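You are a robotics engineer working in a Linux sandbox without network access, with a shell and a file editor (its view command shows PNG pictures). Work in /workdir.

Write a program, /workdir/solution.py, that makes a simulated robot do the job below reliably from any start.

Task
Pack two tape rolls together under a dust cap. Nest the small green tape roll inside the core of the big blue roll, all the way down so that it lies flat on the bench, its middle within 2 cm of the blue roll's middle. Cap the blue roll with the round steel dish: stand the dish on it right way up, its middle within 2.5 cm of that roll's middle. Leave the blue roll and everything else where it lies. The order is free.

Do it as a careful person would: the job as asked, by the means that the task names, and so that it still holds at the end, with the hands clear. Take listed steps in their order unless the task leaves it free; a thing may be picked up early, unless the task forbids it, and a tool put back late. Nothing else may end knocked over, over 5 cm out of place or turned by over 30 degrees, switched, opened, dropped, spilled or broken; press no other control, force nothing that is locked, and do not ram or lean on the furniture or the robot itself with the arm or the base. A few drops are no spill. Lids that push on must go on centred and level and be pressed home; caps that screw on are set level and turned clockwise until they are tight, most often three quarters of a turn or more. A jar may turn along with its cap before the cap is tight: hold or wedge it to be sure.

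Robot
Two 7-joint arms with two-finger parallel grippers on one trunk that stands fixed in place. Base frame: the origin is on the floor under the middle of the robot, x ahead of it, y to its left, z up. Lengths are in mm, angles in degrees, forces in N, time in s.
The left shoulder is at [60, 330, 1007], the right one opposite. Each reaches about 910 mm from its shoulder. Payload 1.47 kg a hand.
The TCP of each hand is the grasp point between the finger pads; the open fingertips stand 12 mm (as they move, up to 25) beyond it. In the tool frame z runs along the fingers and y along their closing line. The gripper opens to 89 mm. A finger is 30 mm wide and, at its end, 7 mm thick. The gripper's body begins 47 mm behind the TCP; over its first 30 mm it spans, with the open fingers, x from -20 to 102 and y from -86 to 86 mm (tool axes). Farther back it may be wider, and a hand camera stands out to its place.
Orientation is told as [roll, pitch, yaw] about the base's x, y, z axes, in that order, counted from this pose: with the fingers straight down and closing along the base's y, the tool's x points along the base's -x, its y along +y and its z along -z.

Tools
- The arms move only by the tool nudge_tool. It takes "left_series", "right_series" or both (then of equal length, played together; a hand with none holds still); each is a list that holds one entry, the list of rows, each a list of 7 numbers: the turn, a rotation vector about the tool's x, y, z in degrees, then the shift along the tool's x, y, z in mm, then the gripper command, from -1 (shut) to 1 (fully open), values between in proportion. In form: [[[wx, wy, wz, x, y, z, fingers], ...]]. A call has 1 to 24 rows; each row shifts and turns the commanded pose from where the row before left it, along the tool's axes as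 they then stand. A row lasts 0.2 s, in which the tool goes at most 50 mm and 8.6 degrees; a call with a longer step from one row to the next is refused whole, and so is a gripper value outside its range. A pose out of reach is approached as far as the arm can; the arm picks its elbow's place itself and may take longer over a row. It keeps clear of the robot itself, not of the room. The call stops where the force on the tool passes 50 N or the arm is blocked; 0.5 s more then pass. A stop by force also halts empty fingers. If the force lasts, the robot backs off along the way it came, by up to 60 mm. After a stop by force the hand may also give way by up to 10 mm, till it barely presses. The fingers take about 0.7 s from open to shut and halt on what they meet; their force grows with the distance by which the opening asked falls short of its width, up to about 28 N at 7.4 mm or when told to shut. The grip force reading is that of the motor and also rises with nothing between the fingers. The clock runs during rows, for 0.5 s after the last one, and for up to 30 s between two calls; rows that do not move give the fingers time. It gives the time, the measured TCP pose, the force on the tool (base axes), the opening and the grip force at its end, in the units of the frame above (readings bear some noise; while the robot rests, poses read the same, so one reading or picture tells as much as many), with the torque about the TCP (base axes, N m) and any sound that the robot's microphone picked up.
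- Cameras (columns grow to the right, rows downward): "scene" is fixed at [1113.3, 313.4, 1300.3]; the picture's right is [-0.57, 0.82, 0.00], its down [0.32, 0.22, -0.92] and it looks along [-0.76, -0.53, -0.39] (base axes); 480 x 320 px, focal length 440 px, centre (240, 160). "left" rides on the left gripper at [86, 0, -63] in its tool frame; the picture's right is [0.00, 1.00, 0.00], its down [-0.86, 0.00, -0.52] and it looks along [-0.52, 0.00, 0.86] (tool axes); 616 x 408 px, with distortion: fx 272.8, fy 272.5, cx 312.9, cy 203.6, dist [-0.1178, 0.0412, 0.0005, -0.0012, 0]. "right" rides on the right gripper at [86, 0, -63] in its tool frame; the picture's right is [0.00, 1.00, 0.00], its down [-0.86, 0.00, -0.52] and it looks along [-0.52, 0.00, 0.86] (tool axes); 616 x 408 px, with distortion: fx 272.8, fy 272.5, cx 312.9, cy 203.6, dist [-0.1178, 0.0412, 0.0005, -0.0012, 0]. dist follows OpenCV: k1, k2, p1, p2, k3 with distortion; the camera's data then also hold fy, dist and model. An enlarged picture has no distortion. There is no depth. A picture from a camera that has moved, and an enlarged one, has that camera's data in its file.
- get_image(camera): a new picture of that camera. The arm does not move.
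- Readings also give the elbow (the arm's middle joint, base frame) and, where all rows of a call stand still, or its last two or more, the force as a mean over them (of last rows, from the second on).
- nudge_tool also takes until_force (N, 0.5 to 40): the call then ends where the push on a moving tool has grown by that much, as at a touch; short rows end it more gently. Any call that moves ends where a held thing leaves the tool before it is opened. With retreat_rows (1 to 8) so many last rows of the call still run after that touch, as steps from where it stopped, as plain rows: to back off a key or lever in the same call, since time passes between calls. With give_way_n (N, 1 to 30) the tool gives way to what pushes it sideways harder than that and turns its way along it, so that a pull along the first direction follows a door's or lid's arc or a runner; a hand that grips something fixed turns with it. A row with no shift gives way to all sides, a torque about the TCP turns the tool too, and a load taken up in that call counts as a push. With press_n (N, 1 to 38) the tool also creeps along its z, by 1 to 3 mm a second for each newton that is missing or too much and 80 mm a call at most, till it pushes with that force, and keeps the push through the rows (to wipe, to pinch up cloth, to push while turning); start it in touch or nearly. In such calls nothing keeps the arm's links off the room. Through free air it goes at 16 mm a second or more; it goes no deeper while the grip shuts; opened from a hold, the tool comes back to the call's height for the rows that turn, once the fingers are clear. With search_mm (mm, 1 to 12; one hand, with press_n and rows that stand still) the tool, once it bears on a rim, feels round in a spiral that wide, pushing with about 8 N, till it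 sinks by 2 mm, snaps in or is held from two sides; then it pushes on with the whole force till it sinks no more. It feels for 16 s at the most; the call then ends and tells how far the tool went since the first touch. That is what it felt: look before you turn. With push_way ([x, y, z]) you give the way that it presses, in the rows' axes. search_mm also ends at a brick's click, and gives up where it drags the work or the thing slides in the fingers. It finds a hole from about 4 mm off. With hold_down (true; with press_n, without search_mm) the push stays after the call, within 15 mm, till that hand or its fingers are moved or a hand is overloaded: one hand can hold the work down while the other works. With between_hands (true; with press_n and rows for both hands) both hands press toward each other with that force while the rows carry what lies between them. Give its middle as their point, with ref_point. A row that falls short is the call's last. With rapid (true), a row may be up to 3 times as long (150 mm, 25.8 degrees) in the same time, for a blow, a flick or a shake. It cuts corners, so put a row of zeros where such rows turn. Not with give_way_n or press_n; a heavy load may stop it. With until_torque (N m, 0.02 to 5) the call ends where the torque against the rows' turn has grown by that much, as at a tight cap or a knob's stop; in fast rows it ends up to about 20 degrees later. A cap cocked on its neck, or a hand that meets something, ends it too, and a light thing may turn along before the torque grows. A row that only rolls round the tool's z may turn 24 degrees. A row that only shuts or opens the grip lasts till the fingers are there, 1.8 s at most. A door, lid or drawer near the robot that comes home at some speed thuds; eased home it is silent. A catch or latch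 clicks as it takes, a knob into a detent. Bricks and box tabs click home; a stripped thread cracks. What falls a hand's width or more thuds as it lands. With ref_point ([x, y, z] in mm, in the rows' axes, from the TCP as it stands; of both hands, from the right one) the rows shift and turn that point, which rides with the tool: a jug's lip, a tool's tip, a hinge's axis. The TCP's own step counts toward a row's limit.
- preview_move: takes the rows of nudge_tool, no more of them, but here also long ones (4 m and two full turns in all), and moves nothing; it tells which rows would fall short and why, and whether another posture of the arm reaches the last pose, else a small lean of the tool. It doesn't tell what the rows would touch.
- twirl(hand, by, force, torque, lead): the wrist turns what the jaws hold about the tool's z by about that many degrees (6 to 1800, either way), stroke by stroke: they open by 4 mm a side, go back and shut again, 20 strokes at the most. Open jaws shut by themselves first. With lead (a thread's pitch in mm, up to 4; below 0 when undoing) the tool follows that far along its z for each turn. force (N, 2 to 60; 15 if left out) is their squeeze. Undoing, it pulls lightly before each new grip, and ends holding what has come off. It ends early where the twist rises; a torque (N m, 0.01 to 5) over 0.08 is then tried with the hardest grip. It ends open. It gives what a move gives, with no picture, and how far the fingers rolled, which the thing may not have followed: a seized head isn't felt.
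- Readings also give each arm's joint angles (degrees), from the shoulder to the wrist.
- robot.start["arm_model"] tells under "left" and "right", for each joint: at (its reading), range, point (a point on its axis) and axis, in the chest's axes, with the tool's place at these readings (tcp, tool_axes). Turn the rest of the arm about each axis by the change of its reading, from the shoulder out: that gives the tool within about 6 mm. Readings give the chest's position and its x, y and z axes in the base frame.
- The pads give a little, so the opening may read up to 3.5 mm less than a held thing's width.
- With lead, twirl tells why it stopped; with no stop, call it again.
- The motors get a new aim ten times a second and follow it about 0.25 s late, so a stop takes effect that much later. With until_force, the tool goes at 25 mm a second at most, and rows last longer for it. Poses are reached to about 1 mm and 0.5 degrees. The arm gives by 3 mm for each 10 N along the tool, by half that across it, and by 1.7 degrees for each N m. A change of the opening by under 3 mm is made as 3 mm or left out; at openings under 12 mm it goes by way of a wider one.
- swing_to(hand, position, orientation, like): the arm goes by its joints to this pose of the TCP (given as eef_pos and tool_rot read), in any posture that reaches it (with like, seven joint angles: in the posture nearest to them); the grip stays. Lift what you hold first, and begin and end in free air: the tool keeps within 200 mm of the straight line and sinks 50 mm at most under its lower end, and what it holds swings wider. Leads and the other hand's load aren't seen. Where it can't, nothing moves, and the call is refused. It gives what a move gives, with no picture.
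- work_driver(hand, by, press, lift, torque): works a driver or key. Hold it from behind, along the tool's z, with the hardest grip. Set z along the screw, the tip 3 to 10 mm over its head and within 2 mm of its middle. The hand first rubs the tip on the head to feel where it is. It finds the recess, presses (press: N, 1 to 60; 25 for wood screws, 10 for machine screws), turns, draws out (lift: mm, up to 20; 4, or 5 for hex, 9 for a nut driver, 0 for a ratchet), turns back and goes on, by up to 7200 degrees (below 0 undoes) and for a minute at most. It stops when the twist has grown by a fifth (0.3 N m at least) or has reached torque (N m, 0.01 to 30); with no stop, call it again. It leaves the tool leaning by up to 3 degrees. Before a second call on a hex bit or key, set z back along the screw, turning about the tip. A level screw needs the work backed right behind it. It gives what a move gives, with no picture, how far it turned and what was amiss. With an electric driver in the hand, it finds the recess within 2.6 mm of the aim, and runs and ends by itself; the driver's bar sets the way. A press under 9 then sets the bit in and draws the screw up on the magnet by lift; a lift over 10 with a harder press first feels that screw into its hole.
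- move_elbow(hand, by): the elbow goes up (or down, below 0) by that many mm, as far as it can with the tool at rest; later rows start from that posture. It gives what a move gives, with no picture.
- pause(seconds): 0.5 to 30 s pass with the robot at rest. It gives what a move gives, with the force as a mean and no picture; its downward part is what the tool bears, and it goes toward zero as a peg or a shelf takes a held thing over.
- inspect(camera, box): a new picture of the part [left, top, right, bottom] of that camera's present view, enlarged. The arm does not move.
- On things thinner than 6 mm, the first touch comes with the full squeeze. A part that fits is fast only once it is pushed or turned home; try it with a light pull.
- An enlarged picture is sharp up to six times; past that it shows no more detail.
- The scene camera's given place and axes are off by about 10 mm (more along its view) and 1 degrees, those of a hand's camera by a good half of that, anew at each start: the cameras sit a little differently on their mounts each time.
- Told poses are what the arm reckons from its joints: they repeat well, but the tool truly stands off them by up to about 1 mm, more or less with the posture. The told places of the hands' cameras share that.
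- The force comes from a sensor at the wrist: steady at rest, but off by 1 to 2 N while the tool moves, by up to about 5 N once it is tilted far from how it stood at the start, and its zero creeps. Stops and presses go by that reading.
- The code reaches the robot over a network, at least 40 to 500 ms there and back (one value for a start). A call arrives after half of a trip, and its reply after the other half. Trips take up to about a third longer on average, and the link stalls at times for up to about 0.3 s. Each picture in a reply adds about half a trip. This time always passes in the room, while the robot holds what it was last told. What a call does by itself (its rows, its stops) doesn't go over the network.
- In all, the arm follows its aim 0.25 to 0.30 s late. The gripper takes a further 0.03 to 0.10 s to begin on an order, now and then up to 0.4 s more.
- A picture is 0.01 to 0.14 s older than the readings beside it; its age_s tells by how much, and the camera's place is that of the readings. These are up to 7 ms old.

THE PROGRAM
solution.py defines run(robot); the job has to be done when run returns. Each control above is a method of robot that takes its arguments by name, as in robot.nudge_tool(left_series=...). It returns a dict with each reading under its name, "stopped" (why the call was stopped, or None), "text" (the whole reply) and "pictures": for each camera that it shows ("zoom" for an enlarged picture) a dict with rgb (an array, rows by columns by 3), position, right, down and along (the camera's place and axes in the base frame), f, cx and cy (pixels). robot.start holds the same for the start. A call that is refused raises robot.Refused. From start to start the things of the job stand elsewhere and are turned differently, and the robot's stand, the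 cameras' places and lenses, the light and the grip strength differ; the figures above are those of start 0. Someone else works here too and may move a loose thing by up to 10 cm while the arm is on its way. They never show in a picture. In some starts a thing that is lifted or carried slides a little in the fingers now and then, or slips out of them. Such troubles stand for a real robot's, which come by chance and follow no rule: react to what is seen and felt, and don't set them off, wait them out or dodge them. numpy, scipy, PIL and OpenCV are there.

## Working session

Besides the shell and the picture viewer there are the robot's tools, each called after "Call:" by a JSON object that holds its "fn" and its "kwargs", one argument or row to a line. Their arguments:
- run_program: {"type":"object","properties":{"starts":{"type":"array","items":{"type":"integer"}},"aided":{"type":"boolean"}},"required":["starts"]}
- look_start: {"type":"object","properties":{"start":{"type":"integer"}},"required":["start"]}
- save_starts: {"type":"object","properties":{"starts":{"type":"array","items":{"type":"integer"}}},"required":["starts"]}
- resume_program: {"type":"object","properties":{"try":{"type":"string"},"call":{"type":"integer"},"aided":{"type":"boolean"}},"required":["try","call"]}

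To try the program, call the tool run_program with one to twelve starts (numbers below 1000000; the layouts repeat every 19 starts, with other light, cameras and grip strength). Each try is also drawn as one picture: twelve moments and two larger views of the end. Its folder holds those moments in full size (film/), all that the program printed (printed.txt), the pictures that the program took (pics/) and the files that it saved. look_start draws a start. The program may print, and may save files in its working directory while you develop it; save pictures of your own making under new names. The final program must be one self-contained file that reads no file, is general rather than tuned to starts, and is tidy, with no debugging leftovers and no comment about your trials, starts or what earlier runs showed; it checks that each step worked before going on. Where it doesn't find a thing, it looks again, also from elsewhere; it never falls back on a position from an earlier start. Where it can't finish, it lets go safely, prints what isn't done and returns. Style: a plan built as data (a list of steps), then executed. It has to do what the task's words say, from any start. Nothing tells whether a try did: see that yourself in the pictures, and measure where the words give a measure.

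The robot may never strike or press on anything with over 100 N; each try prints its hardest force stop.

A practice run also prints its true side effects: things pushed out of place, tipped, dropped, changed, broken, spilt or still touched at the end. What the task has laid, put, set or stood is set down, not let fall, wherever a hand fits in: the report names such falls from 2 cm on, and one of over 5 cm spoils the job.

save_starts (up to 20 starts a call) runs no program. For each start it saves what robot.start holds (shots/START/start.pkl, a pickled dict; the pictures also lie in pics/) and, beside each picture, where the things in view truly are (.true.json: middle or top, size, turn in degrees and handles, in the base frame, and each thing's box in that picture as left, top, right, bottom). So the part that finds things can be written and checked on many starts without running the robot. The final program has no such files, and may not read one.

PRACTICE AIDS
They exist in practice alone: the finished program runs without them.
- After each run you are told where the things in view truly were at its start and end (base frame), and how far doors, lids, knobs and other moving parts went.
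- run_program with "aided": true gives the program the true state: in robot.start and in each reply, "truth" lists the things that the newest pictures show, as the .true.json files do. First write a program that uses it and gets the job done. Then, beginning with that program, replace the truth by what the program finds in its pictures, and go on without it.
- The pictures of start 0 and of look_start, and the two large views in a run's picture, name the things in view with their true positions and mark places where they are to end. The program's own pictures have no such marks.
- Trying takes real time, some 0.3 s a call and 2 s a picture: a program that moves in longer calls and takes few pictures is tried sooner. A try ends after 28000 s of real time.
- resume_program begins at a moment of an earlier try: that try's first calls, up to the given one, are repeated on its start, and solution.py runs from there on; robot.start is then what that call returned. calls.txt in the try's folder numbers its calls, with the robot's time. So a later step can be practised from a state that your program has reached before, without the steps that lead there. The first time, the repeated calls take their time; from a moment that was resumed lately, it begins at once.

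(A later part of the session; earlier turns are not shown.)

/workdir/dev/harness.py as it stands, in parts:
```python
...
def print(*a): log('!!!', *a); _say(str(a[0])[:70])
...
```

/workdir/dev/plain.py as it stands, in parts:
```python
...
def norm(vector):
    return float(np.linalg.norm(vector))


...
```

```bash
cd /workdir && diff dev/src_across/d_world.py src/d_world.py; diff dev/src_across/e_job.py src/e_job.py
```

```text
138c138
<         """Where the thing's foot is to be when the fingers let go of it: on that spot, or else at the blue roll."""
---
>         """Where the thing's foot is to stand: on that spot of the bench, or else in or on the blue roll."""
141c141
<         return self.things[BLUE].top - (GREEN.height - GREEN_GRIP_DEPTH if kind is GREEN else 0.0) * UP
---
>         return self.things[BLUE].foot if kind is GREEN else self.things[BLUE].top
150,153d149
<     def leans_in_core(self):
<         green, blue = self.things[GREEN], self.things[BLUE]
<         return green.offset_from(blue) < GREEN.radius and not self.lies_flat(green, self.blue_top) and not self.nested()
< 
188,189c184,185
<                 least = min(least, np.maximum(np.hypot(local[:, 0], local[:, 1]) - kind.radius,
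<                                               local[:, 2] - kind.height).min())
---
>                 radii = np.hypot(local[:, 0], local[:, 1])
>                 least = min(least, np.max([radii - kind.radius, kind.core - radii, local[:, 2] - kind.height], axis=0).min())
195,208c191,214
< # The fingers do not fit into the blue core beside the green roll, so they take
< # that roll by its upper edge only and lower it until they stand on the blue roll.
< GREEN_GRIP_DEPTH = 11.5
< # The dish is pinched by its wall, the fingers leaning as the wall does; so it hangs level.
< DISH_WALL_LEAN = 20.0
< DISH_GRIP_RADIUS = 61.5
< DISH_GRIP_HEIGHT = 13.0
< 
< APPROACH_OPENING = {GREEN: 80.0, DISH: 28.0}
< RELEASE_OPENING = {GREEN: 72.0, DISH: 24.0}
< HELD_OPENING = {GREEN: (56.0, 66.0), DISH: (1.5, 14.0)}
< CARRY_HEIGHT = {GREEN: 37.0, DISH: 44.0}
< BACK_OFF = {GREEN: 27.0, DISH: 44.0}
< ALIGNED = {GREEN: 2.0, DISH: 5.0}
---
> @dataclass(frozen=True)
> class Pinch:
>     """How a thing is pinched by its wall, one finger inside and one outside."""
>     radius: float            # where the fingertips meet, from the thing's axis
>     height: float            # and over its foot
>     lean: float              # the fingers lean as the wall does, so that the thing hangs level
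>     pitches: tuple           # how far they may be tipped along the wall, for reach
>     approach_opening: float
>     held_opening: tuple      # the least and the most that a sound grip reads
>     release_opening: float
>     back_off: float          # the way along the fingers that takes them clear of the thing
>     carry_height: float      # of its foot over the bench
>     off_centre: float        # how far off the blue roll's middle it goes, to leave room for the outer finger
>     tolerance: float         # how well it is aimed before it is lowered
> 
> 
> PINCHES = {
>     GREEN: Pinch(radius=20.5, height=8.0, lean=0.0, pitches=(0.0, -6.0, 6.0, -12.0, 12.0),
>                  approach_opening=34.0, held_opening=(17.0, 24.5), release_opening=25.8,
>                  back_off=27.0, carry_height=37.0, off_centre=5.0, tolerance=1.2),
>     DISH: Pinch(radius=61.5, height=13.0, lean=20.0, pitches=(0.0,),
>                 approach_opening=28.0, held_opening=(1.5, 14.0), release_opening=24.0,
>                 back_off=44.0, carry_height=44.0, off_centre=0.0, tolerance=5.0),
> }
211a218,221
> def is_nesting(kind, spot):
>     return kind is GREEN and spot is None
> 
> 
233c243,251
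<     return tool.shifted(-BACK_OFF[kind] * tool.axes[:, 2])
---
>     return tool.shifted(-PINCHES[kind].back_off * tool.axes[:, 2])
> 
> 
> def leaned_over(tool, inward, drop):
>     """The pose in which the green roll's far edge hangs lower by the drop, while the outer finger's rib does not."""
>     opening, room_to_open = np.mean(PINCHES[GREEN].held_opening), 1.5
>     rib_end = tool.to_base([0.0, 0.0, tip_reach(opening) - RIB_START]) - (opening / 2.0 + RIB_THICKNESS) * inward
>     lean = Rotation.from_rotvec(drop / (2.0 * GREEN.radius + RIB_THICKNESS) * np.cross(UP, inward)).as_matrix()
>     return tool_on(Pose(rib_end + room_to_open * inward, lean), tool.shifted(-rib_end))
243,254c261,266
<     if kind is GREEN:
<         grips = []
<         for pitch in (0.0, -5.0, 5.0, -10.0, 10.0, -15.0, 15.0):
<             axes = turn("y", pitch) @ TOOL_DOWN
<             tips = GREEN.height - GREEN_GRIP_DEPTH + FINGER_HALF_WIDTH * math.sin(math.radians(abs(pitch)))
<             grips.append((abs(pitch) / 2.0, Pose(tips * UP - tip_reach(2.0 * GREEN.radius) * axes[:, 2], axes)))
<         return grips
<     grips = []
<     for side in (1.0, -1.0):
<         axes = turn("x", -side * DISH_WALL_LEAN) @ TOOL_DOWN
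<         tips = np.array([0.0, side * DISH_GRIP_RADIUS, DISH_GRIP_HEIGHT])
<         grips.append((0.0, Pose(tips - tip_reach(6.0) * axes[:, 2], axes)))
---
>     pinch, grips = PINCHES[kind], []
>     for pitch, side in itertools.product(pinch.pitches, (1.0, -1.0)):
>         axes = turn("y", pitch) @ turn("x", -side * pinch.lean) @ TOOL_DOWN
>         height = pinch.height + FINGER_HALF_WIDTH * abs(axes[0, 2])
>         tips = np.array([axes[0, 2] * (kind.height - height) / 2.0, side * pinch.radius, height])
>         grips.append((abs(pitch) / 2.0, Pose(tips - tip_reach(np.mean(pinch.held_opening)) * axes[:, 2], axes)))
258,261c270,273
< def fingertips(opening):
<     """Points on the ends of both fingers (tool frame)."""
<     return np.array([(x, side * (opening / 2.0 + y), tip_reach(opening)) for side in (1.0, -1.0)
<                      for y in (0.0, FINGER_THICKNESS) for x in (-FINGER_HALF_WIDTH, 0.0, FINGER_HALF_WIDTH)])
---
> def finger_points(opening, profile):
>     """Points on both fingers (tool frame), for a profile of (half width, way out from the pad, way back from the tip)."""
>     return np.array([(edge * half_width, side * (opening / 2.0 + out), tip_reach(opening) - back)
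>                      for half_width, out, back in profile for side in (1.0, -1.0) for edge in (-1.0, 0.0, 1.0)])
264,265c276,279
< def lowest(tool, opening):
<     return float(tool.to_base(fingertips(opening))[:, 2].min())
---
> def fingertips(opening):
>     """The ends of the fingers and of the ribs on their backs."""
>     return finger_points(opening, ((FINGER_HALF_WIDTH, 0.0, 0.0), (FINGER_HALF_WIDTH, FINGER_THICKNESS, 0.0),
>                                    (FINGER_HALF_WIDTH / 2.0, RIB_THICKNESS, RIB_START)))
269,270c283,287
<     return np.array([(x, side * (opening / 2.0 + y), tip_reach(opening) - back) for side in (1.0, -1.0)
<                      for y, back in ((12.0, 17.0), (28.0, 42.0)) for x in (-FINGER_HALF_WIDTH, FINGER_HALF_WIDTH)])
---
>     return finger_points(opening, ((FINGER_HALF_WIDTH, 16.0, 39.0), (FINGER_HALF_WIDTH, 28.0, 42.0)))
> 
> 
> def lowest(tool, opening):
>     return float(tool.to_base(fingertips(opening))[:, 2].min())
290c307,308
<     thing, goal, opening = world.things[kind], world.goal_of(kind, spot), APPROACH_OPENING[kind]
---
>     thing, goal, pinch = world.things[kind], world.goal_of(kind, spot), PINCHES[kind]
>     opening = pinch.approach_opening
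292,293c310,311
<     def rated(tool, rise):
<         """The cost of that pose and the wrist's angle in it; None if the hand has no room there or above."""
---
>     def rated(tool, *further_poses):
>         """The cost of these poses and the wrist's angle in the first; None if the hand has no room or reach."""
296,298c314,315
<         raised = arm.posture(tool.shifted(rise * UP))
<         posture = raised and arm.posture(tool)
<         if not posture:
---
>         postures = list(itertools.takewhile(bool, map(arm.posture, (*further_poses, tool))))
>         if len(postures) <= len(further_poses):
300c317
<         wrist = posture[0][6]
---
>         wrist = postures[-1][0][6]
302c319,328
<         return max(raised[1], posture[1]) + abs(wrist + 120.0) / 90.0 + reaching_over, wrist
---
>         return max(cost for _, cost in postures) + abs(wrist + 120.0) / 90.0 + reaching_over, wrist
> 
>     def placing_poses(grip):
>         inward = -unit(grip.position * (1.0, 1.0, 0.0))
>         tool = grip.shifted(goal + pinch.off_centre * inward)
>         poses = [tool, tool.shifted((world.bench + pinch.carry_height - goal[2]) * UP)]
>         if is_nesting(kind, spot):
>             drop = BLUE.height - RIB_START - pinch.height + 2.0
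>             poses.append(backed_off(leaned_over(tool.shifted(drop * UP), inward, drop), kind))
>         return poses
318c344
<                 if rating := rated(tool, CARRY_HEIGHT[kind]):
---
>                 if rating := rated(tool, tool.shifted(pinch.carry_height * UP)):
320c346
<             if rating := rated(spun(grip, heading).shifted(goal), world.bench + CARRY_HEIGHT[kind] - goal[2]):
---
>             if rating := rated(*placing_poses(spun(grip, heading))):
328,345d353
< 
< 
< def pushing_poses(arm, world):
<     """Where the shut fingers begin and end the push that takes the leaning green roll into the core."""
<     green, blue = world.things[GREEN], world.things[BLUE]
<     outward = unit((green.middle - blue.middle - GREEN.radius * green.axis) * (1.0, 1.0, 0.0))
<     over_blue = blue.top + (tip_reach(0.0) + 2.5) * UP
<     reaches = (green.offset_from(blue) + GREEN.radius + 10.0, GREEN.radius - 1.0)
<     options = []
<     for side in (1.0, -1.0):
<         axes = np.column_stack([np.cross(side * outward, -UP), side * outward, -UP])
<         poses = [Pose(over_blue + (reach + FINGER_THICKNESS) * outward, axes) for reach in reaches]
<         postures = [arm.posture(pose) for pose in poses]
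<         if all(postures):
<             options.append((abs(postures[0][0][6] + 120.0), poses))
<     if not options:
<         raise StepFailed("no posture reaches the leaning green roll")
<     return min(options, key=lambda option: option[0])[1]
11,12c11,13
< LOOKOUTS = [(hand, Pose(np.array([x, side * y, 1130.0]), turn("y", -10.0) @ TOOL_DOWN))
<             for hand, side in SIDES.items() for x, y in ((520.0, 130.0), (540.0, 430.0), (620.0, 260.0))]
---
> LOOKOUTS = [(hand, Pose(np.array([x, side * y, 1130.0]), turn("z", side * heading) @ TOOL_DOWN))
>             for x, y, heading in ((470.0, 90.0, 5.0), (470.0, 400.0, 40.0), (570.0, 250.0, 20.0))
>             for hand, side in SIDES.items()]
23a25,28
>     @property
>     def pinch(self):
>         return PINCHES[self.kind]
> 
35a41,51
>     def inward(self, transfer):
>         """The level direction from the fingers to the middle of the thing that they hold."""
>         return unit((self.world.things[transfer.kind].middle - self.rig.tool(transfer.hand).position) * (1.0, 1.0, 0.0))
> 
>     def aim(self, transfer):
>         return self.world.goal_of(transfer.kind, transfer.spot) + transfer.pinch.off_centre * self.inward(transfer)
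> 
>     def gap(self, transfer):
>         """How high the held thing hangs over its goal."""
>         return self.world.things[transfer.kind].lowest - self.world.goal_of(transfer.kind, transfer.spot)[2]
> 
37c53
<         least, most = HELD_OPENING[transfer.kind]
---
>         least, most = transfer.pinch.held_opening
39a56,59
>     def check_hold(self, transfer):
>         if not self.holds(transfer):
>             raise StepFailed(f"the {transfer.kind.name} is not held")
> 
102c122
<     rig.set_fingers(hand, APPROACH_OPENING[kind])
---
>     rig.set_fingers(hand, transfer.pinch.approach_opening)
149,150c169
<     if not job.holds(transfer):
<         raise StepFailed(f"the fingers did not close on the {transfer.kind.name}")
---
>     job.check_hold(transfer)
158,159c177
<     if not job.holds(transfer):
<         raise StepFailed(f"the {kind.name} has slipped out of the fingers")
---
>     job.check_hold(transfer)
173c191
<     return max([world.bench + CARRY_HEIGHT[kind], *(top + HOVER_GAP for top in tops)])
---
>     return max([world.bench + transfer.pinch.carry_height, *(top + HOVER_GAP for top in tops)])
197,198c215
<         goal = world.goal_of(kind, transfer.spot)
<         view = carry_to(job, transfer, np.append(goal[:2], carry_level(job, transfer)), speed=100.0)
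---
>         view = carry_to(job, transfer, np.append(job.aim(transfer)[:2], carry_level(job, transfer)), speed=100.0)
203c220,221
<         if world.things[kind].offset_from(world.things[BLUE]) < ALIGNED[kind] and world.things[kind].tilt < 5.0:
---
>         held = world.things[kind]
>         if norm((held.foot - job.aim(transfer))[:2]) < transfer.pinch.tolerance and held.tilt < 5.0:
208,209c226,227
< def lower(job, transfer):
<     """Feels down until the thing stands, or the fingers stand on the blue roll with the green one inside."""
---
> def sink(job, transfer, way):
>     """Feels down with the held thing; tells whether it met something, and how far its foot is from its goal."""
212,215c230,231
<     goal = world.goal_of(kind, transfer.spot)
<     touched = rig.feel(hand, (goal[2] - 12.0 - world.things[kind].foot[2]) * UP, SET_DOWN_FORCE)
<     if not job.holds(transfer):
<         raise StepFailed(f"the {kind.name} has slipped out of the fingers")
---
>     touched = rig.feel(hand, -way * UP, SET_DOWN_FORCE)
>     job.check_hold(transfer)
217,218d232
<     if not touched or world.things[kind].foot[2] > goal[2] + 6.0:
<         raise StepFailed(f"the {kind.name} did not come down where it should")
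221a236,259
>     return touched, job.gap(transfer)
> 
> 
> def lower(job, transfer):
>     """Feels down until the thing stands."""
>     touched, gap = sink(job, transfer, job.gap(transfer) + 12.0)
>     if not touched or gap > 6.0:
>         raise StepFailed(f"the {transfer.kind.name} did not come down where it should")
> 
> 
> def insert(job, transfer):
>     """Lowers the roll into the core as far as the outer finger fits: its rib would jam between the two rolls."""
>     rig, hand = job.rig, transfer.hand
>     deepest = job.world.blue_top - RIB_START + 1.0
>     _, gap = sink(job, transfer, lowest(rig.tool(hand), rig.opening(hand)) - deepest)
>     if gap > 14.0:
>         raise StepFailed("the green roll did not go into the core")
> 
> 
> def tip_down(job, transfer):
>     """Leans the hand over until the roll's far edge stands on the bench."""
>     rig, hand = job.rig, transfer.hand
>     rig.move(hand, leaned_over(rig.tool(hand), job.inward(transfer), max(job.gap(transfer) + 1.0, 0.0)), speed=20.0)
>     job.check_hold(transfer)
228c266
<         rig.set_fingers(hand, RELEASE_OPENING[kind])
---
>         rig.set_fingers(hand, transfer.pinch.release_opening)
253,268d290
< def push_in(job, transfer):
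<     """Slides the green roll off the blue one's edge into the core, with the back of the shut fingers."""
<     rig, world, hand = job.rig, job.world, transfer.hand
<     rig.swing(hand, pushing_poses(rig.arms[hand], world)[0].shifted(LOOK_HEIGHT * UP))
<     rig.set_fingers(hand, FULL_OPENING)
<     view = rig.look(hand, calibrate=True)
<     job.sight(view, BLUE)
<     job.sight(view, GREEN)
<     if world.leans_in_core():
<         first, last = pushing_poses(rig.arms[hand], world)
<         rig.move(hand, first.shifted(GREEN.radius * UP), opening=0.0)
<         if not rig.feel(hand, -GREEN.radius * UP):
<             rig.feel(hand, last.position - first.position)
<         rig.move(hand, rig.tool(hand).shifted(GREEN.radius * UP), speed=100.0)
< 
< 
274c296
<     hand, kind = transfer.hand, transfer.kind
---
>     hand = transfer.hand
278c300
<         level = transfer.taken_at.position[2] + CARRY_HEIGHT[kind]
---
>         level = transfer.taken_at.position[2] + transfer.pinch.carry_height
281c303
<             rig.move(hand, transfer.taken_at.shifted(CARRY_HEIGHT[kind] * UP), speed=150.0)
---
>             rig.move(hand, transfer.taken_at.shifted(transfer.pinch.carry_height * UP), speed=150.0)
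297,298c319,322
< BRINGING = (make_room, approach, hover, descend, close, lift, carry, align, lower, release, confirm, rise)
< PUSHING_IN = (make_room, push_in, release, confirm, rise)
---
> BRINGING = (make_room, approach, hover, descend, close, lift, carry, align)
> NESTING = (insert, tip_down)
> STANDING = (lower,)
> LEAVING = (release, confirm, rise)
301,302c325,327
< def steps_of(transfer, actions=BRINGING):
<     return [Step(action, transfer) for action in actions]
---
> def steps_of(transfer):
>     setting_down = NESTING if is_nesting(transfer.kind, transfer.spot) else STANDING
>     return [Step(action, transfer) for action in BRINGING + setting_down + LEAVING]
341,345c366
<         if world.leans_in_core():
<             hand = min(HANDS, key=lambda hand: norm(arms[hand].shoulder - world.things[BLUE].top))
<             plan += steps_of(Transfer(hand, GREEN), PUSHING_IN)
<         else:
<             plan += steps_to_blue(arms, world, GREEN)
---
>         plan += steps_to_blue(arms, world, GREEN)
```

```bash
cd /workdir && cat dev/harness.py dev/exp.py dev/exp_drop.py dev/summ.py dev/pp.py dev/lib.py; ls runs/021_start41; sed -n 1,200p runs/021_start41/out.txt | cut -c1-260 | tail -50
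```

```text
# ---- dev harness
import pickle, time, traceback
_f = open('out.txt', 'w'); _say = print
def log(*a): _f.write(' '.join(map(str, a)) + '\n'); _f.flush()
def print(*a): log('!!!', *a); _say(str(a[0])[:70])
np.set_printoptions(suppress=True, precision=1, linewidth=200)
class Proxy:
    def __init__(s, robot):
        s.r = robot; s.start = robot.start; s.Refused = robot.Refused; s.truth = {}; s.n = 0; s.pics = []; s.last = robot.start; s.take(robot.start)
    def take(s, rep):
        th = rep.get('truth', [])
        for t in th:
            if t['name'] == 'parts dish': s.truth[DISH] = t
            if t['name'] == 'masking tape': s.truth[BLUE] = t
        front = [t for t in th if t['name'] == 'bench front']
        if front: s.x0 = front[0]['top'][0]
        tp = [t for t in th if t['name'] == 'insulating tape' and not (t['yaw'] == -90 and t['tilt'] == 0 and t['centre'][2] == 869)] or [t for t in th if t['name'] == 'insulating tape' and len([u for u in th if u['name'] == 'insulating tape']) == 2 and t['centre'][1] == max(u['centre'][1] for u in th if u['name'] == 'insulating tape')]
        if tp: s.truth[GREEN] = tp[0]
    def tr(s): return ' '.join(f"{k.colour[0]}{[int(x) for x in t['centre']]}{'/%d' % t['tilt'] if t['tilt'] else ''}" for k, t in s.truth.items()).replace(', ', ',')
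    def __getattr__(s, name):
        def call(**k):
            s.n += 1
            try: rep = getattr(s.r, name)(**k)
            except s.Refused as e: log('  REFUSED', name, e); raise
            s.take(rep)
            h = k.get('hand') or ('left' if 'left_series' in k else 'right' if 'right_series' in k else None)
            if name == 'get_image':
                s.pics.append((s.n, s.step, rep, {a: b for a, b in s.last.items() if a != 'pictures'}, {a.name: b for a, b in s.truth.items()})); log('  ', s.n, 'pic', k['camera'])
            elif h and h + '_eef_pos' in rep:
                s.last = rep
                extra = [x for x in rep['text'].split('\n') if not x.startswith(('t:', 'left_', 'right_', 'chest', 'left joints', 'right joints'))]
                log('  ', s.n, name[:5], 't', rep['t'], h[0], rep[h + '_eef_pos'], [round(x) for x in rep[h + '_tool_rot']], 'F', rep[h + '_contact_force'], 'o', rep[h + '_opening'], rep[h + '_gripper_force'], s.tr(), str(extra)[:200].replace('the force on the tool changed by as much as was asked', 'TOUCH')[:90] if extra else '')
            return rep
        return call
def _wrap(fn):
    def go(job, *a, **kw):
        p = job.rig.robot; p.step = fn.__name__; t0 = time.process_time()
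        log('>', fn.__name__, *(f'{x.hand} {x.kind.name}' for x in a if isinstance(x, Transfer)))
        try: return fn(job, *a, **kw)
        finally:
            log('   =', f'cpu {time.process_time() - t0:.1f} bench {job.world.bench or 0:.1f}', *(f"| {k.colour[0]} {t.middle - p.truth[k]['centre'] if k in p.truth else t.middle} t{t.tilt:.0f} s{t.support:.2f}" for k, t in job.world.things.items()),
                *([job.rig.mount_error, job.transfer and job.transfer.grasp and (round(job.transfer.grasp.cost, 1), job.transfer.grasp.spin)] if fn.__name__ in ('approach',) else []))
    return go
_steps_of = steps_of
def steps_of(t): return [Step(_wrap(_hooks.get(s.action.__name__, s.action)), t) for s in _steps_of(t)]
_hooks = {}
survey = _wrap(survey); let_go = _wrap(let_go)
_run = run
def run(robot):
    p = Proxy(robot); p.step = ''
    try: _run(p)
    except Exception: log(traceback.format_exc()); raise
    finally: pickle.dump(p.pics, open('pics.pkl', 'wb'))

_count = [0]
def _dropping(real):
    def step(job, t):
        if t.kind is KIND and _count[0] < len(DISTS) and t.spot is None:
            seed = int(abs(job.rig.robot.start['right_eef_pos'][1] * 10 + job.world.things[BLUE].top[0] // 20)) + _count[0]
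            rng = np.random.default_rng(seed); d = rng.uniform(*DISTS[_count[0]]); a = rng.uniform(0, 6.28); _count[0] += 1
            if KIND is DISH or d > 60: a = rng.uniform(0.3, 1.9) * (1 if KIND is DISH else -1)
            log('DROP', round(d), round(math.degrees(a)))
            job.rig.move(t.hand, job.rig.tool(t.hand).shifted(np.array([d * math.cos(a), d * math.sin(a), 0]) - (job.world.things[KIND].top - job.world.things[BLUE].top) * (1, 1, 0)), 100.0)
            job.rig._play(t.hand, [[0.0] * 6 + [t.pinch.release_opening / 44.4 - 1]] * 2)
            raise StepFailed('TEST DROP')
        return real(job, t)
    step.__name__ = real.__name__
    return step
_hooks['lower'] = _dropping(lower); _hooks['insert'] = _dropping(insert)
KIND, DISTS = DISH, [(25, 60)]
_best = best_transfer; _denied = set()
def best_transfer(arms, world, kind, spot=None):
    if spot is None and kind not in _denied: _denied.add(kind); return None
    return _best(arms, world, kind, spot)

_count = [0]
def _dropping(real):
    def step(job, t):
        if t.kind is KIND and _count[0] < len(DISTS) and t.spot is None:
            seed = int(abs(job.rig.robot.start['right_eef_pos'][1] * 10 + job.world.things[BLUE].top[0] // 20)) + _count[0]
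            rng = np.random.default_rng(seed); d = rng.uniform(*DISTS[_count[0]]); a = rng.uniform(0, 6.28); _count[0] += 1
            if KIND is DISH or d > 60: a = rng.uniform(0.3, 1.9) * (1 if KIND is DISH else -1)
            log('DROP', round(d), round(math.degrees(a)))
            job.rig.move(t.hand, job.rig.tool(t.hand).shifted(np.array([d * math.cos(a), d * math.sin(a), 0]) - (job.world.things[KIND].top - job.world.things[BLUE].top) * (1, 1, 0)), 100.0)
            job.rig._play(t.hand, [[0.0] * 6 + [t.pinch.release_opening / 44.4 - 1]] * 2)
            raise StepFailed('TEST DROP')
        return real(job, t)
    step.__name__ = real.__name__
    return step
_hooks['lower'] = _dropping(lower); _hooks['insert'] = _dropping(insert)
import sys,re,glob,numpy as np
for d in sorted(glob.glob(f'/workdir/runs/{sys.argv[1]}_start*'),key=lambda s:int(s.split('start')[-1])):
    L=open(d+'/out.txt').read().split('\n'); step=''; o=[]; first=None; last=None; fmax=0; g0=None
    def tr(l):
        return {k:(np.array(eval('['+v+']')),t) for k,v,t in re.findall(r' ([sbg])\[([-\d,]+)\](/\d+)?',l)}
    for l in L:
        if l.startswith('>'): step=l[2:]
        elif l.startswith('!!!'): o.append('!'+l[4:40])
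        elif ' F [' in l:
            T=tr(l); first=first or T; last=T
            fmax=max(fmax,np.linalg.norm(eval(re.search(r'F (\[.*?\])',l).group(1))))
            if step.startswith('tip_down') and 'green' in step and 'g' in T: o.append(f"gdrop{T['g'][0][2]-869}")
            if step.startswith('lower') and 'dish' in step and 's' in T: o.append(f"slow{T['s'][0][2]-906}{T['s'][1]}")
            if step.startswith('release') and 'green' in step and 'g' in T and 'b' in T: g0=np.linalg.norm((T['g'][0]-T['b'][0])[:2]),T['g'][0][2],T['g'][1]
            if step.startswith(('lift','carry','align')) and 'dish' in step and 's' in T and T['s'][1] and int(T['s'][1][1:])>2: o.append(step[:2]+T['s'][1])
        elif l.startswith('   =') and step.startswith('approach'):
            o.append(step.split()[1][0]+step.split()[2][0]+' b'+re.search(r'bench (\S+)',l).group(1)[1:])
        elif l.startswith('   =') and step.startswith('descend') and 'green' in step: o.append('>'+re.search(r'bench (\S+)',l).group(1)[1:])
    print(d.split('start')[-1].rjust(4),'g',g0 and f'{g0[0]:.0f}mm z{g0[1]}{g0[2]}','s',f"{np.linalg.norm((last['s'][0]-last['b'][0])[:2]):.0f}mm z{last['s'][0][2]}{last['s'][1]}" if 's' in last and 'b' in last else '?','bmove',f"{np.linalg.norm(last['b'][0]-first['b'][0]):.0f}" if 'b' in first else '?',f'F{fmax:.0f}',' '.join(o))
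import pickle,sys,numpy as np
from PIL import Image
ims=[]
for a in sys.argv[2:]:
    run,n=a.split(':')
    for k,step,rep,last,tr in pickle.load(open(f'/workdir/runs/{run}/pics.pkl','rb')):
        if k==int(n): ims.append(Image.fromarray(list(rep['pictures'].values())[0]['rgb']))
c=int(sys.argv[1]); im=Image.new('RGB',(616*c,408*((len(ims)+c-1)//c)))
for k,i in enumerate(ims): im.paste(i,((k%c)*616,(k//c)*408))
im.save('/tmp/g.png')
import pickle, json, sys, time, glob, re
exec(''.join(open(f'/workdir/src/{n}.py').read() for n in ('a_head','b_vision','c_rig','d_world','e_job')))
np.set_printoptions(suppress=True,precision=1,linewidth=200)
KINDS={k.name:k for k in (GREEN,BLUE,DISH)}
def toolpose(r,h): return Pose(np.array(r[h+'_eef_pos']),Rotation.from_euler('xyz',r[h+'_tool_rot'],degrees=True).as_matrix()@TOOL_DOWN)
def shots(run):
    """yields n, step, camera, view, truth, tool, opening"""
    cal={h:[] for h in HANDS}; err={h:np.zeros(3) for h in HANDS}
    for n,step,rep,last,tr in pickle.load(open(run+'/pics.pkl','rb')):
        h,pic=list(rep['pictures'].items())[0]
        T={KINDS[k]:(np.array(t['centre'])+(0,0,.5*(k!='dish')),t['tilt']) for k,t in tr.items()}
        if h=='scene': yield n,step,h,(lambda pic=pic:View(pic)),T,None,None; continue
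        tool=toolpose(last,h)
        if step in('survey','approach') and len(cal[h])<3: cal[h].append((View(pic),tool,last[h+'_opening'])); err[h]=camera_mount_error(cal[h])
        def mk(pic=pic,d=tool.axes@err[h]):
            v=View(pic,d); v.rgb=pic['rgb']; return v
        yield n,step,h,mk,T,tool,last[h+'_opening']
def draw(v,colour,things,scale=2):
    im=cv2.resize(v.rgb,None,fx=scale,fy=scale).copy()
    for p in v.to_pixels(v.edges(colour)[0]): cv2.circle(im,tuple(((p+.5)*scale).astype(int)),1,(255,0,0),-1)
    for t,c in zip(things,((0,255,0),(255,255,0),(0,255,255))):
        for r,d in ((t.kind.radius,0),(t.kind.radius,t.kind.height*bool(t.kind.core)),(t.kind.core or t.kind.radius,0)):
            cv2.polylines(im,[((v.to_pixels(v.project(t.ring(r,d)))+.5)*scale).astype(np.int32)],True,c,1)
    return im
calls.txt
film
film.png
out.txt
pics
pics.pkl
printed.txt
solution.py
   72 pic right
   = cpu 1.5 bench 860.9 | s [-1.7  0.8  0.6] t0 s1.00 | b [-0.5  0.3  1.4] t0 s0.93 | g [-0.8  0.7  1.4] t0 s0.78 {'left': array([-1.5,  2. ,  6.5]), 'right': array([-8. , -6.2,  8.8])} (np.float64(0.8), -15.0)
> hover right dish
   73 nudge t 122.9 r [549.2, 101.9, 939.2] [20, 0, -15] F [-0.4, 0.5, -0.4] o 29.2 0.1 s[573,183,881] b[486,38,872] g[488,33,869] 
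   74 pic right
   = cpu 0.0 bench 860.9 | s [-0.8  0.5  0.6] t0 s0.94 | b [-0.5  0.3  1.4] t0 s0.93 | g [-0.8  0.7  1.4] t0 s0.78
> descend right dish
   75 nudge t 126.7 r [553.6, 114.5, 896.4] [20, 0, -15] F [0.2, 0.5, -0.6] o 29.2 0.0 s[573,183,881] b[486,38,872] g[488,33,869] 
   76 pic right
   = cpu 1.6 bench 860.9 | s [-0.4 -0.   0.6] t0 s0.67 | b [-0.5  0.3  1.4] t0 s0.93 | g [-0.8  0.7  1.4] t0 s0.78
> close right dish
   77 nudge t 130.7 r [553.3, 114.7, 896.8] [20, 0, -15] F [0.1, 1.0, -0.3] o 4.8 26.3 s[573,183,881] b[486,38,872] g[488,33,869] 
   = cpu 0.0 bench 860.9 | s [-0.4 -0.   0.6] t0 s0.67 | b [-0.5  0.3  1.4] t0 s0.93 | g [-0.8  0.7  1.4] t0 s0.78
> lift right dish
   78 nudge t 132.4 r [553.5, 114.8, 941.1] [20, 0, -15] F [-0.1, -0.3, -3.8] o 11.2 7.7 s[572,180,906]/15 b[486,38,872] g[488,33,869] 
   79 pic right
   = cpu 0.6 bench 860.9 | s [-51.8   3.5  18.1] t10 s0.33 | b [-0.5  0.3  1.4] t0 s0.93 | g [-0.8  0.7  1.4] t0 s0.78
> carry right dish
   80 nudge t 135.1 r [528.3, 98.0, 927.3] [24, -9, -30] F [-0.4, 1.0, -0.2] o 3.6 26.0 s[570,164,886]/7 b[486,38,872] g[488,33,869] 
   81 pic right
   = cpu 0.7 bench 860.9 | s [-54.6  11.6  38.6] t0 s0.00 | b [1.  0.1 1.4] t0 s0.54 | g [-0.8  0.7  1.4] t0 s0.78
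> align right dish
   82 nudge t 140.2 r [499.1, -38.7, 927.1] [24, -9, -30] F [0.2, 1.5, -0.4] o 3.6 25.3 s[541,27,886]/7 b[332,-111,33]/158 g[663,-98,10]/179 ['heard: thud']
   83 pic right
   = cpu 0.7 bench 860.9 | s [ 0.7  5.8 15.7] t13 s0.31 | b [129.  140.1 844.4] t0 s0.54 | g [-173.8  129.7  861.4] t0 s0.78
!!! Setback: the blue roll does not show where it should.
> let_go
   85 nudge t 143.9 r [499.4, -38.9, 940.6] [24, -9, -30] F [-0.1, 1.5, -0.4] o 4.0 26.1 s[542,25,896]/9 b[355,-80,12]/180 g[661,-96,9]/180 
   86 nudge t 146.6 r [552.8, 114.6, 942.1] [20, 0, -16] F [-0.1, 0.1, -0.8] o 4.0 26.2 s[569,186,891]/12 b[355,-80,12]/180 g[661,-96,9]/180 
   87 nudge t 149.2 r [553.7, 114.7, 918.9] [21, -1, -15] F [-0.4, 0.3, -0.6] o 2.8 25.2 s[572,191,883]/3 b[355,-80,12]/180 g[661,-96,9]/180 ["stopped in row 9 (right hand): TOUCH; the commanded pose now lies on the row's line, as 
   88 nudge t 151.4 r [553.1, 114.4, 918.0] [20, 0, -15] F [-0.1, 0.6, -0.5] o 24.0 0.0 s[571,191,881] b[355,-80,12]/180 g[661,-96,9]/180 
   89 nudge t 153.1 r [548.9, 99.7, 959.7] [20, 0, -15] F [-0.1, 0.3, -0.7] o 24.0 0.1 s[571,191,881] b[355,-80,12]/180 g[661,-96,9]/180 
   90 nudge t 154.6 r [548.6, 99.3, 1040.3] [20, 0, -16] F [-0.3, 0.5, -0.9] o 24.0 0.0 s[571,191,881] b[355,-80,12]/180 g[661,-96,9]/180 
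   = cpu 0.0 bench 860.9 | s [ -29.3 -158.2   20.7] t13 s0.31 | b [132.  118.1 861.4] t0 s0.54 | g [-173.8  129.7  861.4] t0 s0.78
> survey
   91 pic left
   92 pic right
   93 pic scene
   94 swing t 159.8 r [380.6, -478.9, 1130.0] [0, 0, -55] F [0.1, -0.2, 0.2] o 24.0 0.0 s[571,191,881] b[355,-80,12]/180 g[661,-96,9]/180 
   95 swing t 162.7 l [470.1, 90.1, 1129.6] [0, 0, 5] F [-0.1, -0.1, 0.2] o 24.0 0.0 s[571,191,881] b[355,-80,12]/180 g[661,-96,9]/180 
   96 pic left
   97 swing t 165.6 l [380.3, 481.3, 1129.5] [0, 0, 55] F [0.0, 0.2, 0.0] o 24.0 0.0 s[571,191,881] b[355,-80,12]/180 g[661,-96,9]/180 
   98 swing t 167.8 r [470.7, -88.5, 1130.8] [0, 0, -5] F [0.0, -0.2, 0.1] o 24.0 0.0 s[571,191,881] b[355,-80,12]/180 g[661,-96,9]/180 
   99 pic right
   100 swing t 170.3 r [380.3, -480.2, 1130.0] [0, 0, -55] F [0.2, -0.1, 0.1] o 24.0 0.0 s[571,191,881] b[355,-80,12]/180 g[661,-96,9]/180 
   101 swing t 172.4 l [468.6, 401.6, 1130.7] [0, 0, 40] F [-0.1, 0.1, 0.0] o 24.0 0.0 s[571,191,881] b[355,-80,12]/180 g[661,-96,9]/180 
   102 pic left
   103 swing t 175.2 l [380.4, 479.5, 1129.7] [0, 0, 55] F [-0.1, 0.0, 0.0] o 24.0 0.1 s[571,191,881] b[355,-80,12]/180 g[661,-96,9]/180 
   104 swing t 177.3 r [469.1, -401.6, 1130.0] [0, 0, -40] F [-0.1, -0.2, 0.5] o 24.0 0.0 s[571,191,881] b[355,-80,12]/180 g[661,-96,9]/180 
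   105 pic right
```

```bash
cd /workdir && python3 dev/pp.py 2 021_start41:77 021_start41:79 021_start41:81 021_start41:83
```

```text
(no output)
```

View /tmp/g.png

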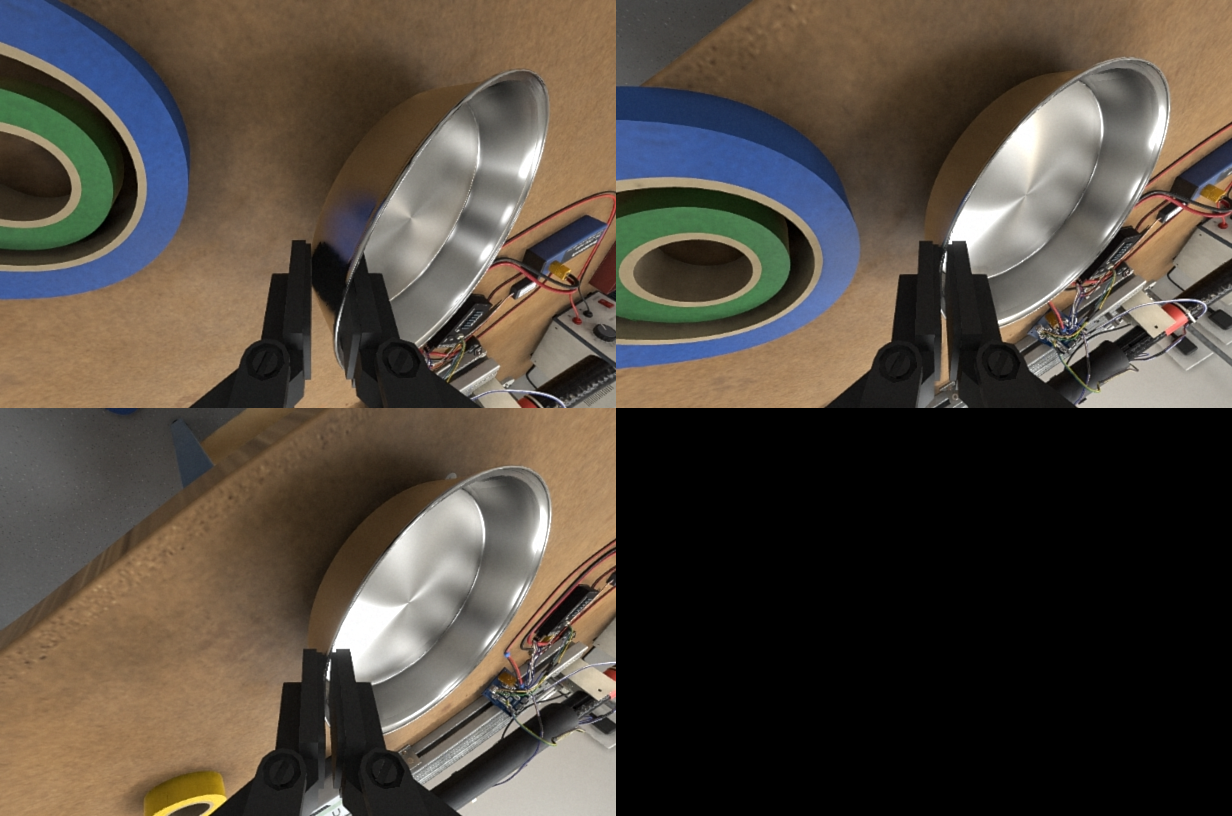

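```bash
cd /workdir && cat > dev/holdstats.py <<'EOF'
import re,glob,numpy as np
for kind,key in (('dish','s'),('green','g')):
  print(kind)
  for d in sorted(glob.glob('runs/*_start*')):
    try: L=open(d+'/out.txt').read().split('\n')
    except: continue
    if kind=='green' and int(d[5:8])>11: continue
    step='';row=[]
    for l in L:
        if l.startswith('>'): 
            step=l[2:]
            if step.startswith('close') and kind in step: row.append('|')
        elif kind in step and step.split()[0] in('close','lift','carry','align'):
            m=re.search(r' o ([\d.]+) ([\d.]+) ',l)
            if m:
                t=re.search(key+r'\[(-?\d+),(-?\d+),(\d+)\](/\d+)?',l)
                row.append(f'{m.group(1)}/{float(m.group(2)):.0f}'+(t.group(4).replace('/','t') if t and t.group(4) else ''))
            m=re.search(r'\| '+key+r' \[(.*?)\] t(\d+) s([\d.]+)',l)
            if m and not step.startswith('close'):
                e=np.array([float(x) for x in m.group(1).split()]); row.append(f'(e{np.linalg.norm(e):.0f} s{m.group(3)[1:]})')
    if row: print(d[5:],' '.join(row)[:230])
EOF
python3 dev/holdstats.py
```

```text
dish
006_start2 | 6.1/28 6.5/28t1 (e2 s.78) 4.4/26t4 (e2 s.53) 4.4/26t1 (e2 s.53)
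007_start10 | 5.6/27 5.6/27t1 (e2 s.69) 5.6/27 (e2 s.72) 5.6/27 (e2 s.61)
007_start11 | 5.6/19 5.6/19t1 (e2 s.69) 5.6/20t1 (e3 s.72) 5.6/19 (e3 s.50)
007_start3 | 6.0/27 6.0/28 (e2 s.64) 6.0/28 (e2 s.58) 6.0/28t1 (e2 s.58)
007_start4 | 5.9/28 5.9/28t1 (e3 s.78) 5.9/28t1 (e3 s.75) 5.9/28t1 (e3 s.75)
007_start5 | 5.0/26 5.0/27t1 (e2 s.78) 5.0/27t1 (e2 s.67) 5.0/27t1 (e3 s.61)
007_start7 | 5.6/27 5.6/27 (e2 s.78) 5.6/28 (e2 s.69) 5.6/27 (e3 s.64)
007_start8 | 6.0/27 6.0/28t1 (e2 s.72) 6.0/28 (e2 s.64) 6.0/28t1 (e2 s.75)
007_start9 | 6.0/28 5.6/27t2 (e1 s.69) 5.2/27t2 (e2 s.78) 2.8/26t3 (e1 s.64)
008_start12 | 3.6/26t1 3.6/25t2 (e2 s.75) 3.6/26t3 (e2 s.56) 3.6/26t3 (e1 s.44)
008_start13 | 5.7/27 5.7/27t1 (e2 s.78) 4.8/26t2 (e2 s.67) 4.8/26t2 (e2 s.64)
008_start14 | 6.1/22 5.3/22t1 (e3 s.67) 5.3/22 (e3 s.69) 5.3/22t1 (e2 s.64)
008_start15 | 5.5/26 5.5/27 (e2 s.58) 5.5/26 (e2 s.50) 5.5/26 (e3 s.39) | 5.5/26 5.5/27t1 (e2 s.53) 6.1/26 (e1 s.47) 6.1/26 (e4 s.36)
008_start16 | 4.4/26 4.4/26t1 (e3 s.75) 4.4/26t1 (e2 s.64) 4.4/27t1 (e2 s.61) | 4.8/26 4.8/27t1 (e2 s.72) 4.8/26t1 (e2 s.69) 4.8/27t1 (e2 s.64)
008_start17 | 5.2/23 5.2/22t1 (e3 s.81) 5.2/23t1 (e4 s.50) 5.2/23t1 (e4 s.69)
009_start1 | 6.1/28 6.1/28t1 (e3 s.78) 6.1/28t1 (e3 s.78) 6.1/28t1 (e2 s.72)
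009_start12 | 4.8/26 4.8/26t1 (e2 s.58) 3.2/25t1 (e2 s.53) 3.2/26t1 (e1 s.44)
010_start18 | 6.0/23 6.0/23t1 (e2 s.75) 6.0/23t1 (e2 s.72) 6.0/23t1 (e2 s.58) | 6.0/23t25 6.5/23t1 (e2 s.64) 6.5/23t1 (e2 s.64) 6.5/23t1 (e2 s.58)
010_start19 | 5.7/28 6.0/28t1 (e3 s.72) 5.7/27t2 (e2 s.61) 5.7/28t2 (e3 s.53) | 5.7/28 5.7/27t1 (e3 s.42) 5.7/28t1 (e3 s.44) 5.7/27t1 (e2 s.47)
010_start21 | 6.4/28 6.1/28t1 (e2 s.58) 0.0/23 (e111 s.58) | 6.1/28 6.1/27t1 (e3 s.69) 6.1/28 (e2 s.56) 6.1/28 (e5 s.53) | 6.4/28t1 6.4/28t1 (e4 s.64) 6.4/28t1 (e3 s.56) 6.4/27t1 (e3 s.67)
010_start22 | 6.1/27 6.1/27 (e2 s.78) 6.1/27 (e2 s.78) 6.1/28t1 (e3 s.75) | 4.3/26t22 4.3/26t1 (e3 s.64) 4.3/26t1 (e3 s.64) 4.3/26t1 (e3 s.69)
010_start24 | 5.6/21 5.6/21 (e3 s.78) 5.6/21 (e3 s.72) 5.6/21 (e3 s.64) | 6.1/21t22 6.4/22t1 (e3 s.67) 6.1/22t1 (e1 s.69) 6.1/22t1 6.1/21t1 (e2 s.72)
010_start26 | 6.1/23 8.0/16t4 (e3 s.75) 6.1/22t1 (e2 s.69) 6.1/23t1 (e2 s.64) | 5.6/22 5.6/22t1 (e2 s.47) 5.6/23t1 (e1 s.44) 5.6/23t1 (e1 s.69)
011_start20 | 5.9/28 5.9/28 (e4 s.81) 5.9/27 (e3 s.81) 5.9/27 (e2 s.75)
011_start23 | 6.4/28 6.1/28t1 (e1 s.53) 0.0/20 (e133 s.53) | 6.1/28 5.6/27t1 (e2 s.50) 5.6/27t1 (e1 s.50) 5.6/28t1 (e2 s.44)
011_start25 | 6.1/23 6.1/22t1 (e2 s.75) 6.1/22t1 (e2 s.75) 6.1/23t1 (e2 s.64)
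011_start27 | 4.3/25 4.3/25t2 (e2 s.81) 4.8/25t2 (e2 s.72) 4.3/25t2 (e2 s.64)
016_start29 | 5.3/28 4.8/27t2 (e1 s.67) 4.8/26t1 (e2 s.61) 4.8/27t1 (e2 s.61)
016_start30 | 4.8/26 4.8/27t1 (e1 s.67) 4.8/27t1 (e1 s.67) 4.8/27t1 (e2 s.47)
016_start31 | 5.2/23 5.2/23 (e2 s.72) 5.2/23 (e1 s.67) 5.2/22 (e1 s.69)
018_start28 | 6.1/21 6.1/21 (e2 s.72) 6.1/21 (e1 s.78) 6.1/21 (e2 s.78)
018_start32 | 5.2/23 5.2/23 (e2 s.78) 5.2/23 (e2 s.67) 5.2/23 (e2 s.61)
018_start33 | 5.2/25 5.2/25t1 (e2 s.75) 5.2/25t1 (e2 s.72) 5.2/25t1 (e1 s.72)
018_start34 | 5.6/28 5.3/27t3 (e2 s.69) 4.1/26t2 (e1 s.64) 4.1/26t1 (e1 s.64)
019_start35 | 6.0/28 6.0/28 (e2 s.86) 6.0/28t1 (e2 s.69) 6.0/28 (e6 s.56)
019_start36 | 5.6/27 5.6/28 (e1 s.81) 4.8/27t2 (e1 s.61) 4.8/27t2 (e1 s.69)
019_start37 | 5.9/28 5.9/28 (e2 s.72) 5.9/28 (e2 s.78) 5.9/27t1 (e2 s.58)
020_start40 | 5.9/28 5.9/28 (e1 s.78) 5.9/28 (e1 s.47) 5.9/28 (e1 s.53)
020_start43 | 5.2/27 5.2/27t1 (e1 s.72) 4.8/27t1 (e2 s.67) 4.8/26t1 (e2 s.64)
020_start56 | 6.1/28 6.1/28 (e1 s.75) 6.1/28 (e1 s.75) 6.1/28 (e2 s.58)
021_start41 | 4.8/27 4.4/27t2 (e2 s.75) 4.4/26t2 (e2 s.72) 4.4/26t2 (e2 s.75) | 4.8/26 11.2/8t15 (e55 s.33) 3.6/26t7 (e68 s.00) 3.6/25t7 (e17 s.31)
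green
006_start0 | 60.0/28 60.0/28 (e2 s.92) 60.0/28 (e2 s.88) 60.0/28 60.0/28 (e1 s.88)
006_start1 | 60.3/28 15.7/3 (e3 s.97) | 61.2/28 36.5/3 (e6 s.99) | 60.3/28 60.3/28 (e3 s.83) 60.3/28 (e4 s.85) 60.3/28 60.3/28 (e3 s.83)
006_start2 | 61.9/28 61.9/28 (e3 s.79) 61.9/28 (e2 s.85) 61.9/28 (e2 s.76)
007_start10 | 61.9/28 61.9/28 (e1074 s.85) 61.9/28 (e1055 s.86) 61.9/27 (e1011 s.86)
007_start11 | 61.9/20 61.9/20 (e2 s.76) 61.9/20 (e2 s.78) 61.9/20 61.9/19 (e2 s.85)
007_start3 | 61.5/28t1 61.5/28t1 (e2 s.79) 61.5/28t1 (e1 s.79) 61.5/28t1 (e1 s.76)
007_start4 | 62.1/28 62.1/28 (e3 s.83) 62.1/28 (e3 s.81) 62.1/28 (e2 s.78)
007_start5 | 61.2/28 61.2/28 (e3 s.85) 61.2/28 (e3 s.79) 61.2/28 61.2/28 (e1 s.78)
007_start7 | 61.2/28 61.2/27 (e3 s.90) 61.2/28 (e2 s.83) 61.2/28 (e2 s.86)
007_start8 | 60.5/28 60.5/28 (e4 s.86) 60.5/28 (e4 s.81) 60.5/28 (e3 s.85)
007_start9 | 62.0/27 62.0/27 (e3 s.85) 62.0/28 (e2 s.86) 62.0/28 62.0/27 (e2 s.86)
008_start12 | 61.2/27 61.2/28 (e2 s.83) 61.2/28 (e2 s.83) 26.8/3 (e107 s.83)
008_start13 | 60.9/27 60.9/27t2 (e2 s.88) 60.9/26t1 (e3 s.86) 60.9/26t1 (e3 s.88)
008_start14 | 61.9/23 61.2/22 (e1 s.86) 61.2/22 (e1 s.88) 61.2/21 (e0 s.88)
008_start15 | 62.1/26 62.1/27 (e2 s.85) 62.1/27 (e2 s.81) 62.1/27 (e1 s.76)
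008_start16 | 62.0/28 62.0/28 (e3 s.90) 62.0/28 (e2 s.89) 62.0/28 (e2 s.88)
008_start17 | 61.6/24 61.6/24 (e2 s.88) 61.6/24 (e2 s.89) 61.6/23 (e2 s.89)
009_start1 | 60.3/27 60.3/28 (e2 s.81) 60.3/28 (e3 s.79) 60.3/27 (e2 s.75)
009_start12 | 61.6/28 61.6/20 (e2 s.81) 61.2/27 (e2 s.79) 60.8/26 60.8/27 (e1 s.85)
010_start18 | 62.0/23 62.0/23 (e2 s.88) 62.0/24 (e2 s.68) 62.0/23 62.0/23 (e1 s.81)
010_start19 | 60.1/28 60.1/28 (e2 s.88) 60.1/28 (e2 s.86) 60.1/28 (e2 s.88)
010_start21 | 62.1/28 62.1/28 (e3 s.62) 62.1/28 (e3 s.75) 61.4/27 61.4/27 (e3 s.76)
010_start22 | 61.6/28 61.6/28 (e3 s.86) 61.6/28 (e3 s.89) 61.6/28 (e2 s.86)
010_start24 | 61.1/21 61.1/22 (e2 s.81) 61.1/22 (e3 s.83) 61.1/22 61.1/22 (e2 s.83)
010_start26 | 61.1/23 58.4/3t7 (e37 s.00) 0.0/18 (e38 s.00) | 60.5/23 60.0/22 (e2 s.86) 0.0/19 (e121 s.86) | 62.1/23 62.1/23 (e2 s.85) 24.3/3 (e63 s.85) | 62.1/23 62.1/23 (e2 s.85) 62.1/23 (e2 s.83) 62.1/22 (e1 s.86)
011_start20 | 60.5/28 59.9/27 (e2 s.82) 39.2/3 (e84 s.82) | 61.2/28 61.2/28 (e4 s.83) 61.2/27 (e3 s.83) 61.2/28 (e2 s.86)
011_start23 | 62.1/28 20.3/3 (e2 s.89) | 60.8/28 60.8/28 (e2 s.79) 60.8/28 (e1 s.81) 60.5/27t1 (e1 s.86)
011_start25 | 61.5/23 61.5/23 (e2 s.83) 61.5/23 (e3 s.85) 61.5/24 (e1 s.83)
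011_start27 | 61.9/26 61.7/25 (e3 s.86) 61.7/25 (e3 s.85) 61.7/24 (e2 s.88)
```

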